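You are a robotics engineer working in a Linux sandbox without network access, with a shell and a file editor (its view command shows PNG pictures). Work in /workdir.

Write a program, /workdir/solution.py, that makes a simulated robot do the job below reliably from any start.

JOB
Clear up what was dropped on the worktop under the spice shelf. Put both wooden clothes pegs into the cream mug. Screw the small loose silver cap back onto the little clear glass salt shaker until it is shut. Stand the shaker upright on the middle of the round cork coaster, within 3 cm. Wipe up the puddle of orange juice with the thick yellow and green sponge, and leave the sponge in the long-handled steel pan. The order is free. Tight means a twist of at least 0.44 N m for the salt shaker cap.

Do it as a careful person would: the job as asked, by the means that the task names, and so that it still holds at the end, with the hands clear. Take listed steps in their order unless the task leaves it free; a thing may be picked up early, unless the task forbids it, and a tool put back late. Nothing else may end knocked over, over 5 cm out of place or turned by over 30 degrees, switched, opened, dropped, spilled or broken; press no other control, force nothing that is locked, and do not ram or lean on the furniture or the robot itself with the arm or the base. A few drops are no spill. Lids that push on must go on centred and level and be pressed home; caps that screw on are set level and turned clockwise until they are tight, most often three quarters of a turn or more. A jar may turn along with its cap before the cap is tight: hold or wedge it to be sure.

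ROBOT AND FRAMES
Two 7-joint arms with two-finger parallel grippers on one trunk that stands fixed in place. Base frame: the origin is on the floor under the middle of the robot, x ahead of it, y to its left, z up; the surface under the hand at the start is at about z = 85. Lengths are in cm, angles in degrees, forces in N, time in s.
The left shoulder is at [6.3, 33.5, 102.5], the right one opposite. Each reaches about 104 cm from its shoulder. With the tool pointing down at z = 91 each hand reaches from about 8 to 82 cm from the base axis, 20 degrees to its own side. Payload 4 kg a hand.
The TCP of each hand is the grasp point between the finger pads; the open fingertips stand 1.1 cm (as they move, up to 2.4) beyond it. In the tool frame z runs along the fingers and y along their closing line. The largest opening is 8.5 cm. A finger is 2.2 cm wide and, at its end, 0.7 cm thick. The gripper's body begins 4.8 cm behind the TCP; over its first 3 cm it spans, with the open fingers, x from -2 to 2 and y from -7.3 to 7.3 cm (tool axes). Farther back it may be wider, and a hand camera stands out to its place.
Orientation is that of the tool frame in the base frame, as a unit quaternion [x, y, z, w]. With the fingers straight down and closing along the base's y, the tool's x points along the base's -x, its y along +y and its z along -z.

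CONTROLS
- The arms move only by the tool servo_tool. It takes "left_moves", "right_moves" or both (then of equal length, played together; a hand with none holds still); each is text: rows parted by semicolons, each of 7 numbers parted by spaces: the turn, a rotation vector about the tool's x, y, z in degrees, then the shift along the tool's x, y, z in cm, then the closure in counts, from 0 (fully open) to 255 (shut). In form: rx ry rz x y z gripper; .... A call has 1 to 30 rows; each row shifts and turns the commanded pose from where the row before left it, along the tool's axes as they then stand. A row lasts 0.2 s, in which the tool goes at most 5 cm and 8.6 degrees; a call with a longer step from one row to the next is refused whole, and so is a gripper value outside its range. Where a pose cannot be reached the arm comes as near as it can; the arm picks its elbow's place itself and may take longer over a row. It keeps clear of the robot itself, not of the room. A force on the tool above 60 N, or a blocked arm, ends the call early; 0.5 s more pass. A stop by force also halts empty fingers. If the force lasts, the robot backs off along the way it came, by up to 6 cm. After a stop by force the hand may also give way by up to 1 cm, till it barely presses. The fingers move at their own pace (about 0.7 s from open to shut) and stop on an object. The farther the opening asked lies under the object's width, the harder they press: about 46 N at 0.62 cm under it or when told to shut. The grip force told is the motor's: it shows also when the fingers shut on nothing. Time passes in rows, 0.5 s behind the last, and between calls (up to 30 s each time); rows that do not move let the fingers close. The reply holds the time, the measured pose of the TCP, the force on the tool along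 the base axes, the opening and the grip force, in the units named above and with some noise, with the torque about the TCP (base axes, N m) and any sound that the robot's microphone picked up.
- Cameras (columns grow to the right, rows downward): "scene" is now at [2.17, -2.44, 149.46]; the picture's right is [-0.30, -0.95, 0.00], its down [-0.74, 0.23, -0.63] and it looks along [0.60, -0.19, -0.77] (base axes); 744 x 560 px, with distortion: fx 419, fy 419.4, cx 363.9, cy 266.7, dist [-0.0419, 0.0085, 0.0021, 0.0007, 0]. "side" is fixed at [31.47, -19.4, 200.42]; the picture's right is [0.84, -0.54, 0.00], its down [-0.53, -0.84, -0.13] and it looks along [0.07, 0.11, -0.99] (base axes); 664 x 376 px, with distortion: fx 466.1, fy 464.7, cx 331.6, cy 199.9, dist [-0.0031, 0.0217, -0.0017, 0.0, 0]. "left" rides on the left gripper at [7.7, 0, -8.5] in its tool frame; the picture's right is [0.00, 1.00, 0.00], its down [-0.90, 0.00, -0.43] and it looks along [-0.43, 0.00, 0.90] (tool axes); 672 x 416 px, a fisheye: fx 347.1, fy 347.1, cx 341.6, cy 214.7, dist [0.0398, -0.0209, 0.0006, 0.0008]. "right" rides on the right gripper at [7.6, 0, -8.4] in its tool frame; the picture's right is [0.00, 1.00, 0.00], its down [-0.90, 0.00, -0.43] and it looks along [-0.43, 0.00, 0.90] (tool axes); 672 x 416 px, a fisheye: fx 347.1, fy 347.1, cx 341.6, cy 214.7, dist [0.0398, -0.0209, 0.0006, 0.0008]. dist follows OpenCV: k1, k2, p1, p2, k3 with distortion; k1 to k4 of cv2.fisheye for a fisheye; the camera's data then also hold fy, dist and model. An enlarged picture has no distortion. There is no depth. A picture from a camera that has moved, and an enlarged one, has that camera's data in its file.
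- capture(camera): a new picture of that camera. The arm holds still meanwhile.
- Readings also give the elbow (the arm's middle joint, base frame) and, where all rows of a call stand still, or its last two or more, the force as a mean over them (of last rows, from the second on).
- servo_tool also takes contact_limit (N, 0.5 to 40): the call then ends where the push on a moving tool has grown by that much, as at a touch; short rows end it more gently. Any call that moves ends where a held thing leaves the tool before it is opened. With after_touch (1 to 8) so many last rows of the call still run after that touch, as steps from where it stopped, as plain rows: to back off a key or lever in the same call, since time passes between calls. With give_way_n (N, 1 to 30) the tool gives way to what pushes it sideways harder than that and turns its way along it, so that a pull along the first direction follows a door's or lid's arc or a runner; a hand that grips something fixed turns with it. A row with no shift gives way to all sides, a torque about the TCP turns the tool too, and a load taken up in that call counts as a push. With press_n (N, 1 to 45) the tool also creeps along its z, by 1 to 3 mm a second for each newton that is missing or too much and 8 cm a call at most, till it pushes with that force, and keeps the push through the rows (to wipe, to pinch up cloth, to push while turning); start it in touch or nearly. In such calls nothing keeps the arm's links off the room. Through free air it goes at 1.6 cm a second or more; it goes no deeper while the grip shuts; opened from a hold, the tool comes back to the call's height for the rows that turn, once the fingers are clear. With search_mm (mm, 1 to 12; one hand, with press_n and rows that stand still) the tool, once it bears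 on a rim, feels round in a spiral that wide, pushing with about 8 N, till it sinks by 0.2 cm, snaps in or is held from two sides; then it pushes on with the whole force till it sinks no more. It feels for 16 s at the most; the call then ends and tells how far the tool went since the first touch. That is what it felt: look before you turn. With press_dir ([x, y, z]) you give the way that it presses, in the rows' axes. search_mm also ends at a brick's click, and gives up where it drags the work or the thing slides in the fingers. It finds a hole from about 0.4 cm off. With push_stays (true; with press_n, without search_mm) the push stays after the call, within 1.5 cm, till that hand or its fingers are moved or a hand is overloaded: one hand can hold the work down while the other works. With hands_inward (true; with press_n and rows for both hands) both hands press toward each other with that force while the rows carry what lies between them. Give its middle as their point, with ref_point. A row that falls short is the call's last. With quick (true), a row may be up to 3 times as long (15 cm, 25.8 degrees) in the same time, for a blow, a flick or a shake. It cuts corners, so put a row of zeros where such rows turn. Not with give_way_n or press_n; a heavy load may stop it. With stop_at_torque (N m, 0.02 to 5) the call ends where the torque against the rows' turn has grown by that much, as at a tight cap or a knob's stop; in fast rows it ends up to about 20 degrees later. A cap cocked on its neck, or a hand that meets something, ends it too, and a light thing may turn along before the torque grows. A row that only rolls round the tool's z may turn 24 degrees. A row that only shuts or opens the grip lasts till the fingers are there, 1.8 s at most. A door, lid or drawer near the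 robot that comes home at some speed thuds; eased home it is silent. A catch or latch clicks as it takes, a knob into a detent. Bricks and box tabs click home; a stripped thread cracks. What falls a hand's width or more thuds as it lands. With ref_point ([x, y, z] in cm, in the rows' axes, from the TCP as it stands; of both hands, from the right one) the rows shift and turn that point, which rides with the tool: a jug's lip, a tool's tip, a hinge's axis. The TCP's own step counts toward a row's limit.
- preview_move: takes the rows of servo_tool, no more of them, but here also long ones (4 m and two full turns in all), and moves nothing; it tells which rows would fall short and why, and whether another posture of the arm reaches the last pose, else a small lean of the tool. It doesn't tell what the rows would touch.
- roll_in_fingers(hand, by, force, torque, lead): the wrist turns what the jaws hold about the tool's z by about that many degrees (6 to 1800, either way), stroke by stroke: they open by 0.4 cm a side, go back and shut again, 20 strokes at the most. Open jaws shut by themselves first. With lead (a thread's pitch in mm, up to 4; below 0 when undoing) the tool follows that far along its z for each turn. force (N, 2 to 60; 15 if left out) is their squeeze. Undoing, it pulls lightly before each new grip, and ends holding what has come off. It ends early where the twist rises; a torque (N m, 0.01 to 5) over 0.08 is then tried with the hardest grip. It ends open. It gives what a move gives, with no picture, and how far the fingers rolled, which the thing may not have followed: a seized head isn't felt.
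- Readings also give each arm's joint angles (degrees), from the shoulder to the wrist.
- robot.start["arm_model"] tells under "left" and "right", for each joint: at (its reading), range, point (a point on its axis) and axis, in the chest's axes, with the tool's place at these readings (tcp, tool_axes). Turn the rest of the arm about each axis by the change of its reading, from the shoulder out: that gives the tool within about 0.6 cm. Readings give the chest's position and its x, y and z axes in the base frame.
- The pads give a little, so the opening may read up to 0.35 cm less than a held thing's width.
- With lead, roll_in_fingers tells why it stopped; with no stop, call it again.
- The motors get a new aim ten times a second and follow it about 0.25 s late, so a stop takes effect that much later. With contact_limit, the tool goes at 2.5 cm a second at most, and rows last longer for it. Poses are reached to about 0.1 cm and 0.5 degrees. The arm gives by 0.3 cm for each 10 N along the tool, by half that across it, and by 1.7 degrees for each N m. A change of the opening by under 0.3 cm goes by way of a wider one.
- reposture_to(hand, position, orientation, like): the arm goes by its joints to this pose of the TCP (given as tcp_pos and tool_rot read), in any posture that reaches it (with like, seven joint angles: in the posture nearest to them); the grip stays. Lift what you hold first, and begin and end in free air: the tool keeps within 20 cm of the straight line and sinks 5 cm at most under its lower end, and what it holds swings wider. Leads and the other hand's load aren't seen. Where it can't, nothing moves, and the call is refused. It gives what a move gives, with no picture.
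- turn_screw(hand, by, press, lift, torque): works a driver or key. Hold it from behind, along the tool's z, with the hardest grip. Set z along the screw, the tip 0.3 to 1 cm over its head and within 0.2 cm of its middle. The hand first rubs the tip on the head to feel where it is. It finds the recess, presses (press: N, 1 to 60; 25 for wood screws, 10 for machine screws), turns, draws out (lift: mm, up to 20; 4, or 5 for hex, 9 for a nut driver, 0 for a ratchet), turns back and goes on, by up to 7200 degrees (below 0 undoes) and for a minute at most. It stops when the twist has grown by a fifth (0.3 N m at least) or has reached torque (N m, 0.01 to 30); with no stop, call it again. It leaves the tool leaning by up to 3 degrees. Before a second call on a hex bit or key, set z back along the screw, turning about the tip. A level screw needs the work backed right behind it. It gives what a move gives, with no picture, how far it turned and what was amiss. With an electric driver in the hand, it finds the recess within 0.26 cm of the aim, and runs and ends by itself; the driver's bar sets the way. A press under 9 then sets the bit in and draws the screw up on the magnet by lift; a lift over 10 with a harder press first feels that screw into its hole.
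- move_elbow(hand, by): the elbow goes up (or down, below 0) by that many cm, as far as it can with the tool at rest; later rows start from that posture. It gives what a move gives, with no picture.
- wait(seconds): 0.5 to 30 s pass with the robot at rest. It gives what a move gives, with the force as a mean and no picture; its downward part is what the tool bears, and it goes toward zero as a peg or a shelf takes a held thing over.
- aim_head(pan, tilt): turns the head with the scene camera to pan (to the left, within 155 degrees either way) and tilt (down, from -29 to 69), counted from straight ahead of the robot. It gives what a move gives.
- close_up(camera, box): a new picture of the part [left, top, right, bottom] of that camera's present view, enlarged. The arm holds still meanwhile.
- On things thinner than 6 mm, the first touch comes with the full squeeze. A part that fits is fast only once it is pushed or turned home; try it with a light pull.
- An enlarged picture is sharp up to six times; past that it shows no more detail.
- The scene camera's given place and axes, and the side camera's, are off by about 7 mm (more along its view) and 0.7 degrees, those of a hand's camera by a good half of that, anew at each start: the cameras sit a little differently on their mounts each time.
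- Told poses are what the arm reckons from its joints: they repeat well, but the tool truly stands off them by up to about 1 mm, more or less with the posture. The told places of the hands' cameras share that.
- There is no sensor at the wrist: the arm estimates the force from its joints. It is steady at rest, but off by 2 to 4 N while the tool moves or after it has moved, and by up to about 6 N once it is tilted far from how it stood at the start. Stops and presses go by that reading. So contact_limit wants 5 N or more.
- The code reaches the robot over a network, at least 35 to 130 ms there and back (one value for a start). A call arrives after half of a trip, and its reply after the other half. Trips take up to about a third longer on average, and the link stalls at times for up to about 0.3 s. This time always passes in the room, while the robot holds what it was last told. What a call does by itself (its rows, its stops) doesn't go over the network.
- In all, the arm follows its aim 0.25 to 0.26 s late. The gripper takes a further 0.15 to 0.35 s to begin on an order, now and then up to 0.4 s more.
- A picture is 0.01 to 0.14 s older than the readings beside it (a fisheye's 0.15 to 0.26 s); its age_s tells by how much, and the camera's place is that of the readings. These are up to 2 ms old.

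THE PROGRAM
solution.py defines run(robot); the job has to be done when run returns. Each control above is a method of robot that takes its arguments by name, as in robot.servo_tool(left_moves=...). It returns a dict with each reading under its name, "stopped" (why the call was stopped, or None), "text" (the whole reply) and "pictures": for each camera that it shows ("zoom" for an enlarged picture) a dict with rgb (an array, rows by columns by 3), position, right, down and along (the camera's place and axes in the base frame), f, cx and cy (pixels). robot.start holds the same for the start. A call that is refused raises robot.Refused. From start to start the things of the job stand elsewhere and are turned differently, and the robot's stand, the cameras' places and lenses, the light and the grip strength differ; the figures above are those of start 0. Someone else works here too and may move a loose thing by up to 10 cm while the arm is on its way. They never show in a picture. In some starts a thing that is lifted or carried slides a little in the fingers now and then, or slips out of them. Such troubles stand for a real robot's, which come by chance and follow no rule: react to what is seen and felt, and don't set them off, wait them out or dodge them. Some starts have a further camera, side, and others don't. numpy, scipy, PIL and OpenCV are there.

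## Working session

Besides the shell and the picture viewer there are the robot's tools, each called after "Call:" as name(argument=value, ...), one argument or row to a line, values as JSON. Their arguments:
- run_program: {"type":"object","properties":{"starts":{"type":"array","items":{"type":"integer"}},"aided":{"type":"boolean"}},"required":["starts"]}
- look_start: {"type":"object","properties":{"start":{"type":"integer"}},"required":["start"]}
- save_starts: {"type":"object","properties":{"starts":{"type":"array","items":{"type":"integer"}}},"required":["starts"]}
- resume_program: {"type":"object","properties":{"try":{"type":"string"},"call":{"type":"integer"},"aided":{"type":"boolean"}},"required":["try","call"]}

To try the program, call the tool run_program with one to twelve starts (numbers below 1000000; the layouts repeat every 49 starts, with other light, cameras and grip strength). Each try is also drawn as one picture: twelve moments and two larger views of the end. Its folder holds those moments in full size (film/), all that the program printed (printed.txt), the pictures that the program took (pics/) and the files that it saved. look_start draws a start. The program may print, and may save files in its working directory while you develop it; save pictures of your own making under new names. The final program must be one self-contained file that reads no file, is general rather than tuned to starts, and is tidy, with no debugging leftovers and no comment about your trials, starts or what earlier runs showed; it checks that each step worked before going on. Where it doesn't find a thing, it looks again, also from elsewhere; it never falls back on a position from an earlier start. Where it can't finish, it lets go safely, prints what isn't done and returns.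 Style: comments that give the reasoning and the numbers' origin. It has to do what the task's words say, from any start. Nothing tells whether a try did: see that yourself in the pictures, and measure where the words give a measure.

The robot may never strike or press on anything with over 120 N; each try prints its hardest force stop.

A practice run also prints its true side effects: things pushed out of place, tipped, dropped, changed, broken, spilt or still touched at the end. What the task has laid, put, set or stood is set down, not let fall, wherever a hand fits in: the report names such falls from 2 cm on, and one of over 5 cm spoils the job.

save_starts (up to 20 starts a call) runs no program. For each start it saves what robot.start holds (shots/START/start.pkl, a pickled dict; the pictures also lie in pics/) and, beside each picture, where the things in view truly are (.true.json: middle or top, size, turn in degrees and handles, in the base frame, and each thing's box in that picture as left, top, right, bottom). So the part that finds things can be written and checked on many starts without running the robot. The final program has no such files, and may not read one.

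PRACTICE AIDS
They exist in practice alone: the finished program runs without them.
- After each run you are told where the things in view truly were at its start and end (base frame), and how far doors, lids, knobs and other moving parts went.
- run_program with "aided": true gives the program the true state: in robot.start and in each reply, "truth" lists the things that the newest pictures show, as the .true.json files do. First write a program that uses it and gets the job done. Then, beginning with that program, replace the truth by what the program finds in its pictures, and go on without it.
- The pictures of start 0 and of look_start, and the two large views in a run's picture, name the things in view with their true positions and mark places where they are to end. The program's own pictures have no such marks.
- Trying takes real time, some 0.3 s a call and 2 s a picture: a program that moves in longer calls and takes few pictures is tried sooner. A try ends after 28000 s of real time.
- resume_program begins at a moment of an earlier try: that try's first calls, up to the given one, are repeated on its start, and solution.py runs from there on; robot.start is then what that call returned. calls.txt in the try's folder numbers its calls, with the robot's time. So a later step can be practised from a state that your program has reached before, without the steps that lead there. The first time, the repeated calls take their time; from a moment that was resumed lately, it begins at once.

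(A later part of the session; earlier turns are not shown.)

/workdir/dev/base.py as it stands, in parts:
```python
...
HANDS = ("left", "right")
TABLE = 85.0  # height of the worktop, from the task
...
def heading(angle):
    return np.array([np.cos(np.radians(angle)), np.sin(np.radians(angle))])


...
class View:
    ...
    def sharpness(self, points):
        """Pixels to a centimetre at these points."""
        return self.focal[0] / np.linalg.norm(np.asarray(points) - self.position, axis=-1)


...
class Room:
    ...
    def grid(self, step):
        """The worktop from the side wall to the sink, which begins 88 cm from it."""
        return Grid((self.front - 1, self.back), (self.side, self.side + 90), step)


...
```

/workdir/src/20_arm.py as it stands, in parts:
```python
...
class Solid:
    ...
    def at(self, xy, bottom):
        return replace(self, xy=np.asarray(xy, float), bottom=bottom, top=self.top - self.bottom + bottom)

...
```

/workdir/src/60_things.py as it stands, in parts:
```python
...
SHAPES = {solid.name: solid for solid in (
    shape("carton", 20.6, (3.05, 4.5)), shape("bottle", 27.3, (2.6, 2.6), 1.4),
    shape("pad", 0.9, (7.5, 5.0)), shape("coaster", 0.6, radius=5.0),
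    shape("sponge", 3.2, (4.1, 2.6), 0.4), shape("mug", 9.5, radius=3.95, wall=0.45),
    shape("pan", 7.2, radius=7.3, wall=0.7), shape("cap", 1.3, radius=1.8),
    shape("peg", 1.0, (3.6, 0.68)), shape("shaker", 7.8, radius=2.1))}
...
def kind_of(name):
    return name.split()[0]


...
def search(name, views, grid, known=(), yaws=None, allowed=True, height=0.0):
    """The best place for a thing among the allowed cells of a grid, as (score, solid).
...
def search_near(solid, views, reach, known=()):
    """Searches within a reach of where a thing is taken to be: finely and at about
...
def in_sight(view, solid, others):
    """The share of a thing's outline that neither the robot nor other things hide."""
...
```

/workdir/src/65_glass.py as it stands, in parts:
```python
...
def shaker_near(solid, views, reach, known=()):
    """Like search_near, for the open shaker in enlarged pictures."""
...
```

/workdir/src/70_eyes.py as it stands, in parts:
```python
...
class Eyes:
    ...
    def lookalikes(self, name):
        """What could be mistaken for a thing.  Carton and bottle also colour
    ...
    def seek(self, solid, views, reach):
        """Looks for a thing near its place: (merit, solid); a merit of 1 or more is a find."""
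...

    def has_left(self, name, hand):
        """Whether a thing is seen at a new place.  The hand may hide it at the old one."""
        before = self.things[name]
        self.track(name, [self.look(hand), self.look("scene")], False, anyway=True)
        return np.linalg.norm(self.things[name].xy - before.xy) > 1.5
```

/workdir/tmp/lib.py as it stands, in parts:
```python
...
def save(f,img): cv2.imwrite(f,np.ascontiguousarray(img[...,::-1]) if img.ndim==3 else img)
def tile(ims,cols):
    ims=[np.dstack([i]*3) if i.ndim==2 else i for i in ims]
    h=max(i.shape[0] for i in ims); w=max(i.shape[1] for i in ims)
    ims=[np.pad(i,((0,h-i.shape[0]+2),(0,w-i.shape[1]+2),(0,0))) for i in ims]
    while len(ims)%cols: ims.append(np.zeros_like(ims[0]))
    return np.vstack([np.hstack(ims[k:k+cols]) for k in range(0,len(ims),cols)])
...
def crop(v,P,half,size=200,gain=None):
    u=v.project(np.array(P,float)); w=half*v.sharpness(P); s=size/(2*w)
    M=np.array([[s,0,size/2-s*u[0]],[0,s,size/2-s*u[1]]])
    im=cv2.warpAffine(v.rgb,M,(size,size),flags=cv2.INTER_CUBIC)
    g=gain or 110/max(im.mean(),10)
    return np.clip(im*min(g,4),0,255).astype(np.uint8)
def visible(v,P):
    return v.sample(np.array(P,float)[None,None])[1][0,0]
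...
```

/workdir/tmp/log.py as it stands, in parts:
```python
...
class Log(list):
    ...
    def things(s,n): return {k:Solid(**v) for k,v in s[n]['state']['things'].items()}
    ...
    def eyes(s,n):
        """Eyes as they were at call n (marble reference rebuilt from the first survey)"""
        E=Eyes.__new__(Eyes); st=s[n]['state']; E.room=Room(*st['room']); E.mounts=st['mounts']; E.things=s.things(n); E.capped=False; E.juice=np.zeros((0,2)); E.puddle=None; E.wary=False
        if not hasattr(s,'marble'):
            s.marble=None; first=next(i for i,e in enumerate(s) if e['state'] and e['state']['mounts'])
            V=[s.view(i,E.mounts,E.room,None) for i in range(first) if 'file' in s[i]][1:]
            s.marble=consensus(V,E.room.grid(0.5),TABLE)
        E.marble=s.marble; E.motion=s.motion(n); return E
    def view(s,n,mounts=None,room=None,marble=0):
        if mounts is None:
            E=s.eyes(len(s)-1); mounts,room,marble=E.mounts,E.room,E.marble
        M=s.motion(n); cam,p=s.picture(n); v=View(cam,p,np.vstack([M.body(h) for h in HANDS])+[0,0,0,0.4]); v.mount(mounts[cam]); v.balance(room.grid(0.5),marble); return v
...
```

View /workdir/tmp/o.png

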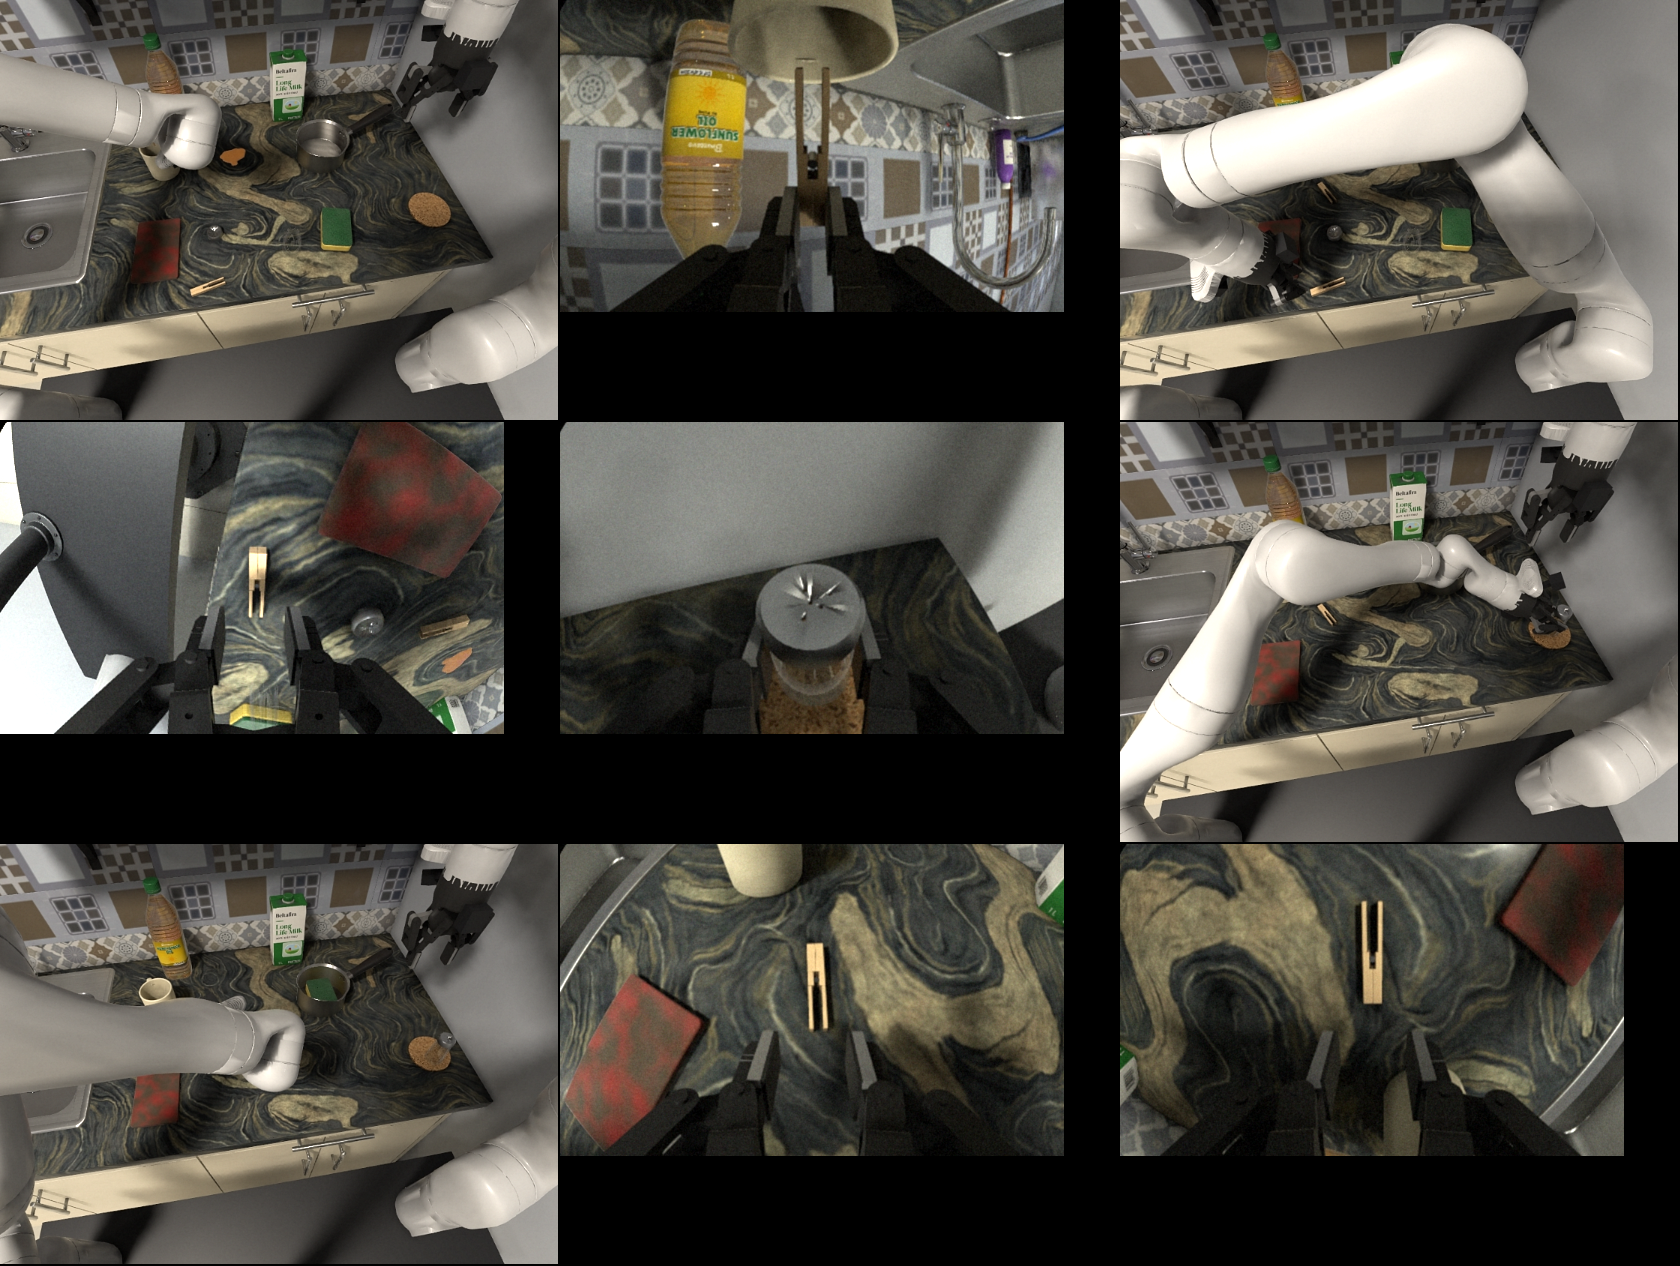

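```bash
cd /workdir/tmp; export OMP_NUM_THREADS=1; cat >> log.py <<'E'
NAMES={'salt shaker cap':'cap','coaster':'coaster','mug':'mug','milk pan':'pan','salt shaker':'shaker','sponge':'sponge','scouring pad':'pad','clothes peg':'peg'}
def truths(L):
    """for each call: {kind:[(xy,z,yaw,tilt)]} from the newest picture that showed it"""
    out,T=[],{}
    for e in L:
        new={}
        for t in e['reply'].get('truth',[]) if 'file' in e or e['n']==0 else []:
            if t['name'] in NAMES and 'centre' in t:
                n=NAMES[t['name']]; c=np.array(t['centre'][:2]); yaw=t.get('yaw',0)
                if n=='mug': c=c-1.9*heading(yaw)
                if n=='pan': c=c-7.3*heading(yaw)
                new.setdefault(n,[]).append((c,t['centre'][2],yaw,t.get('tilt',0)))
        if len(new.get('peg',[]))==1 and len(T.get('peg',[]))==2:
            new['peg']+=[max(T['peg'],key=lambda p:np.linalg.norm(p[0]-new['peg'][0][0]))]
        T={**T,**new}; out.append(T)
    return out
E
cat > t1.py <<'E'
from log import *
for run in sys.argv[1:]:
  L=Log(run); TT=truths(L); print(run)
  for n,e in enumerate(L):
    if e['name']=='capture' and ('check' in e['stack'] or 'has_left' in e['stack']):
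        v=L.view(n); E=L.eyes(n); o=''
        for name,s in E.things.items():
            if name in('shaker','carton','bottle','pad'): continue
            others=[x for x in E.things.values() if x is not s]; sight=in_sight(v,s,others)
            if sight<=0.3: continue
            t=min(TT[n][kind_of(name)],key=lambda t:np.linalg.norm(t[0]-s.xy))
            m,f=E.seek(replace(s,xy=t[0],yaw=t[2] if 'peg' in name else s.yaw),[v],1.2); err=np.linalg.norm(f.xy-t[0]) if f else -1
            d=v.position-np.r_[s.xy,s.top]; el=np.degrees(np.arcsin(d[2]/np.linalg.norm(d)))
            if m<1.1 or err>0.5: o+=' | %s sight %.2f el %.0f px %.0f m %.2f err %.1f (had %.1f)'%(name,sight,el,v.sharpness(np.r_[s.xy,s.top]),m,err,np.linalg.norm(t[0]-s.xy))
        if o: print(n,v.camera,o)
E
python3 t1.py 029_start0 029_start3; python3 - <<'E'
from log import *
L=Log('029_start0'); TT=truths(L); last=None
for n,T in enumerate(TT):
    s=str(sorted(tuple(p[0].round(0)) for p in T['peg']))
    if s!=last: print(n,s)
    last=s
print([ (n,L.things(n)['peg 1'].xy) for n in (115,120,127,137,274)])
E
```

```text
029_start0
52 scene  | cap sight 0.33 el 59 px 6 m 0.71 err 0.9 (had 0.0)
64 left  | mug sight 0.75 el 29 px 27 m 0.80 err 0.3 (had 0.2)
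118 right  | cap sight 1.00 el 35 px 12 m 1.17 err 1.1 (had 0.0) | peg 1 sight 1.00 el 27 px 10 m 1.21 err 1.2 (had 0.2) | peg 2 sight 1.00 el 48 px 16 m 1.96 err 0.6 (had 0.3)
125 scene  | coaster sight 0.42 el 48 px 5 m 2.05 err 0.8 (had 0.1)
140 right  | cap sight 0.33 el 37 px 10 m 1.62 err 0.5 (had 0.1)
148 right  | pan sight 0.33 el 30 px 15 m 0.97 err 1.1 (had 0.2)
174 scene  | pan sight 0.50 el 43 px 5 m 1.97 err 0.6 (had 0.3)
175 right  | mug sight 0.50 el 17 px 11 m 1.42 err 0.9 (had 0.1)
188 scene  | mug sight 0.50 el 41 px 5 m 1.48 err 0.5 (had 0.1)
189 left  | coaster sight 1.00 el 17 px 7 m 1.72 err 0.7 (had 0.1)
255 scene  | coaster sight 0.42 el 48 px 5 m 2.06 err 1.0 (had 0.1)
260 scene  | coaster sight 0.42 el 48 px 5 m -2.50 err -1.0 (had 0.1) | peg 1 sight 0.42 el 51 px 5 m 1.43 err 1.0 (had 0.4)
263 scene  | coaster sight 0.42 el 49 px 5 m -2.50 err -1.0 (had 1.6) | peg 1 sight 0.42 el 51 px 5 m 1.92 err 0.5 (had 0.4)
268 scene  | coaster sight 0.42 el 49 px 5 m -2.50 err -1.0 (had 1.6)
029_start3
66 scene  | cap sight 1.00 el 63 px 5 m 1.08 err 0.1 (had 0.0)
74 scene  | coaster sight 0.42 el 55 px 4 m -2.50 err -1.0 (had 0.0) | peg 2 sight 0.58 el 51 px 4 m 1.97 err 0.6 (had 0.3)
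79 scene  | peg 2 sight 0.42 el 51 px 4 m 2.31 err 0.5 (had 0.3)
95 scene  | cap sight 1.00 el 63 px 5 m 1.09 err 0.1 (had 0.0)
99 left  | mug sight 0.33 el 31 px 28 m 0.49 err 0.7 (had 0.2)
109 scene  | sponge sight 0.67 el 60 px 5 m -2.50 err -1.0 (had 0.0)
135 scene  | pan sight 0.75 el 41 px 4 m 0.68 err 0.4 (had 0.2)
139 right  | pan sight 0.33 el 19 px 33 m 1.07 err 0.9 (had 0.1)
145 scene  | pan sight 1.00 el 41 px 4 m 1.06 err 0.3 (had 0.1) | cap sight 1.00 el 63 px 5 m 1.09 err 0.1 (had 0.0)
149 scene  | pan sight 1.00 el 41 px 4 m 0.98 err 0.3 (had 0.1)
157 scene  | pan sight 1.00 el 41 px 4 m 1.00 err 0.3 (had 0.1)
223 scene  | pan sight 1.00 el 41 px 4 m 1.01 err 0.2 (had 0.1)
233 scene  | pan sight 1.00 el 41 px 4 m 0.99 err 0.3 (had 0.1)
234 right  | coaster sight 0.50 el 75 px 19 m 1.82 err 1.0 (had 0.0)
237 right  | coaster sight 0.58 el 75 px 21 m 1.88 err 0.9 (had 0.0)
238 scene  | pan sight 1.00 el 41 px 4 m 0.95 err 0.2 (had 0.1)
243 scene  | pan sight 1.00 el 41 px 4 m 1.02 err 0.3 (had 0.1)
0 [(np.float64(27.0), np.float64(8.0)), (np.float64(51.0), np.float64(7.0))]
63 [(np.float64(27.0), np.float64(8.0)), (np.float64(61.0), np.float64(18.0))]
67 [(np.float64(27.0), np.float64(8.0)), (np.float64(51.0), np.float64(7.0))]
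125 [(np.float64(51.0), np.float64(7.0)), (np.float64(61.0), np.float64(18.0))]
289 [(np.float64(44.0), np.float64(5.0)), (np.float64(61.0), np.float64(18.0))]
[(115, array([50.87,  7.56])), (120, array([59.07,  0.25])), (127, array([51.08,  7.78])), (137, array([51.08,  7.78])), (274, array([51.08,  7.78]))]
```

```bash
cd /workdir/tmp; export OMP_NUM_THREADS=1; cat > t2.py <<'E'
from log import *
for run in sys.argv[1:]:
    L=Log(run); TT=truths(L); print(run)
    last=None
    for n,e in enumerate(L):
        if e['state'] and 'shaker' in e['state']['things'] and 'shaker' in TT[n]:
            s=str((L.things(n)['shaker'].xy.round(2),TT[n]['shaker'][0][0]))
            if s!=last: print('  ',n,s,e['stack'][2:6])
            last=s
    z=[n for n,e in enumerate(L) if e['name']=='close_up' and e['stack'][3:6].count('take_hold_of_shaker') and 'check' not in e['stack']]
    if z:
        V=[L.view(n) for n in z[:2]]; s=L.things(z[0])['shaker']
        for VV in([V[0]],[V[1]],V): sc,f=shaker_near(s,VV,1.0); print('  held',[v.camera for v in VV],round(sc,2),f.xy-TT[z[0]]['shaker'][0][0])
        print('  cap in hand',[(np.array(t['centre'])-L[z[1]-2]['R'][h+'_tcp_pos']).round(2) for t in L[z[1]-2]['reply']['truth'] if t['name']=='salt shaker cap' for h in HANDS])
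    S=[n for n,e in enumerate(L) if e['name']=='capture' and e['stack'][3]=='survey']
    for a in S[1:]:
        b=next((n for n in range(a+1,len(L)) if 'survey' not in L[n]['stack'] or n in S),len(L))
        if TT[b-1]['cap'][0][1]<90: continue
        V=[L.view(n) for n in range(a+1,b) if 'file' in L[n]]; E=L.eyes(b-1); xy=TT[b-1]['cap'][0][0]
        for h in (6.7,6.9,7.1,7.3,7.5,7.7):
            sc,c=search('cap',V,E.room.grid(0.2),E.lookalikes('shaker'),height=h); s2,c2=search_near(SHAPES['cap'].at(xy,TABLE+h),V,0.8)
            print('  shut',a,h,round(sc,2),c.xy-xy,round(s2,2),c2.xy-xy,TT[b-1]['cap'][0][1])
        save('o_%s.png'%run,tile([crop(v,np.r_[xy,93.5],4) for v in V if visible(v,np.r_[xy,93.5])],8))
E
python3 t2.py 029_start0 029_start3
```

```text
029_start0
   50 (array([ 32.32, -10.53]), array([ 32.4, -10.4])) ['set_fingers', 'pick', 'put_peg_away', 'run']
   115 (array([ 32.32, -10.59]), array([ 32.4, -10.4])) ['set_fingers', 'pick', 'put_peg_away', 'run']
   185 (array([ 32.31, -10.56]), array([ 32.4, -10.4])) ['trace', 'follow', 'carry', 'approach']
   191 (array([ 32.37, -10.49]), array([ 32.4, -10.4])) ['trace', 'follow', 'carry', 'approach']
   194 (array([ 32.43, -10.52]), array([ 32.5, -10.5])) ['take_hold_of_shaker', 'close_shaker', 'run', 'run']
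   245 (array([ 32.43, -10.52]), array([ 32.4, -10.5])) ['check', 'run', 'run', 'run']
   271 (array([ 35.45, -45.61]), array([ 35.5, -45.6])) ['trace', 'follow', 'go', 'travel']
   273 (array([ 35.45, -45.61]), array([ 35.4, -45.6])) ['check', 'run', 'run', 'run']
  held ['left'] 0.13 [-0.07  0.12]
  held ['right'] 0.17 [-0.07  0.75]
  held ['left', 'right'] 0.12 [-0.07  0.78]
  cap in hand [array([-0.61, -0.91,  8.67]), array([-0.06, -0.05, -1.93])]Traceback (most recent call last):
  File "/workdir/tmp/t2.py", line 21, in <module>
    sc,c=search('cap',V,E.room.grid(0.2),E.lookalikes('shaker'),height=h); s2,c2=search_near(SHAPES['cap'].at(xy,TABLE+h),V,0.8)
         ~~~~~~^^^^^^^^^^^^^^^^^^^^^^^^^^^^^^^^^^^^^^^^^^^^^^^^^^^^^^^^^^
  File "/workdir/src/60_things.py", line 104, in search
    tone = consensus(views, grid, TABLE + level + height)
  File "/workdir/src/30_view.py", line 126, in consensus
    return middle(tones)
  File "/workdir/src/30_view.py", line 133, in middle
    return (np.take_along_axis(ranked, np.maximum(count - 1, 0) // 2, 0)[0]
            ~~~~~~~~~~~~~~~~~~^^^^^^^^^^^^^^^^^^^^^^^^^^^^^^^^^^^^^^^^^^
    return arr[_make_along_axis_idx(arr_shape, indices, axis)]
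           ~~~^^^^^^^^^^^^^^^^^^^^^^^^^^^^^^^^^^^^^^^^^^^^^^^^
IndexError: index 0 is out of bounds for axis 0 with size 0
```

```bash
cd /workdir/tmp; export OMP_NUM_THREADS=1; sed -i "s/e\['stack'\]\[3\]=='survey'/e['args']['camera']=='scene' and 'survey' in e['stack']/" t2.py; python3 t2.py 029_start0 029_start3 2>&1 | tail -45
```

```text
029_start0
   50 (array([ 32.32, -10.53]), array([ 32.4, -10.4])) ['set_fingers', 'pick', 'put_peg_away', 'run']
   115 (array([ 32.32, -10.59]), array([ 32.4, -10.4])) ['set_fingers', 'pick', 'put_peg_away', 'run']
   185 (array([ 32.31, -10.56]), array([ 32.4, -10.4])) ['trace', 'follow', 'carry', 'approach']
   191 (array([ 32.37, -10.49]), array([ 32.4, -10.4])) ['trace', 'follow', 'carry', 'approach']
   194 (array([ 32.43, -10.52]), array([ 32.5, -10.5])) ['take_hold_of_shaker', 'close_shaker', 'run', 'run']
   245 (array([ 32.43, -10.52]), array([ 32.4, -10.5])) ['check', 'run', 'run', 'run']
   271 (array([ 35.45, -45.61]), array([ 35.5, -45.6])) ['trace', 'follow', 'go', 'travel']
   273 (array([ 35.45, -45.61]), array([ 35.4, -45.6])) ['check', 'run', 'run', 'run']
  held ['left'] 0.13 [-0.07  0.12]
  held ['right'] 0.17 [-0.07  0.75]
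  held ['left', 'right'] 0.12 [-0.07  0.78]
  cap in hand [array([-0.61, -0.91,  8.67]), array([-0.06, -0.05, -1.93])]
  shut 289 6.7 0.37 [-0.39 -0.24] 0.34 [-0.4  -0.15] 93.1
  shut 289 6.9 0.42 [-0.37 -0.17] 0.36 [-0.37 -0.17] 93.1
  shut 289 7.1 0.39 [-0.3  -0.07] 0.35 [-0.33 -0.12] 93.1
  shut 289 7.3 0.37 [-0.21 -0.02] 0.34 [-0.18 -0.07] 93.1
  shut 289 7.5 0.35 [-0.09  0.07] 0.42 [-0.01 -0.11] 93.1
  shut 289 7.7 0.31 [-0.    0.09] 0.36 [-0.01  0.07] 93.1
  shut 324 6.7 0.29 [-0.36 -0.36] 0.24 [-0.41 -0.45] 93.1
  shut 324 6.9 0.33 [-0.35 -0.27] 0.29 [-0.36 -0.31] 93.1
  shut 324 7.1 0.32 [-0.31 -0.12] 0.3 [-0.3  -0.23] 93.1
  shut 324 7.3 0.3 [-0.09 -0.06] 0.32 [ 0.06 -0.28] 93.1
  shut 324 7.5 0.31 [-0.09  0.05] 0.4 [-0.02 -0.14] 93.1
  shut 324 7.7 0.28 [-0.02  0.06] 0.35 [-0.06  0.06] 93.1
029_start3
   64 (array([24.57,  3.48]), array([24.8,  3.3])) ['set_fingers', 'pick', 'put_peg_away', 'run']
   160 (array([24.67,  3.41]), array([24.8,  3.3])) ['trace', 'follow', 'carry', 'approach']
   166 (array([24.79,  3.37]), array([24.8,  3.3])) ['trace', 'follow', 'carry', 'approach']
   169 (array([24.75,  3.33]), array([24.8,  3.3])) ['take_hold_of_shaker', 'close_shaker', 'run', 'run']
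   223 (array([24.75,  3.33]), array([24.9,  3.3])) ['check', 'run', 'run', 'run']
   228 (array([24.85,  3.32]), array([24.9,  3.3])) ['trace', 'follow', 'carry', 'approach']
   241 (array([ 36.1 , -30.02]), array([ 36.2, -30. ])) ['trace', 'follow', 'go', 'travel']
  held ['left'] 0.18 [-1.05 -1.09]
  held ['right'] 0.2 [0.21 0.07]
  held ['left', 'right'] 0.12 [0.22 0.06]
  cap in hand [array([-0.06,  0.08, -1.83]), array([-0.84,  0.86,  8.67])]
  shut 246 6.7 0.43 [-0.3  -0.27] 0.41 [-0.39 -0.23] 93.1
  shut 246 6.9 0.54 [-0.29 -0.2 ] 0.52 [-0.33 -0.22] 93.1
  shut 246 7.1 0.63 [-0.24 -0.14] 0.6 [-0.26 -0.16] 93.1
  shut 246 7.3 0.69 [-0.12 -0.07] 0.67 [-0.07 -0.13] 93.1
  shut 246 7.5 0.67 [-0. -0.] 0.8 [ 0.   -0.02] 93.1
  shut 246 7.7 0.61 [0.06 0.1 ] 0.59 [0.1  0.09] 93.1
```

```bash
cd /workdir/tmp; python3 -c "
from lib import *
save('o.png',tile([cv2.imread(f)[...,::-1] for f in ('o_029_start0.png','o_029_start3.png')],1))"
```

```text
(no output)
```

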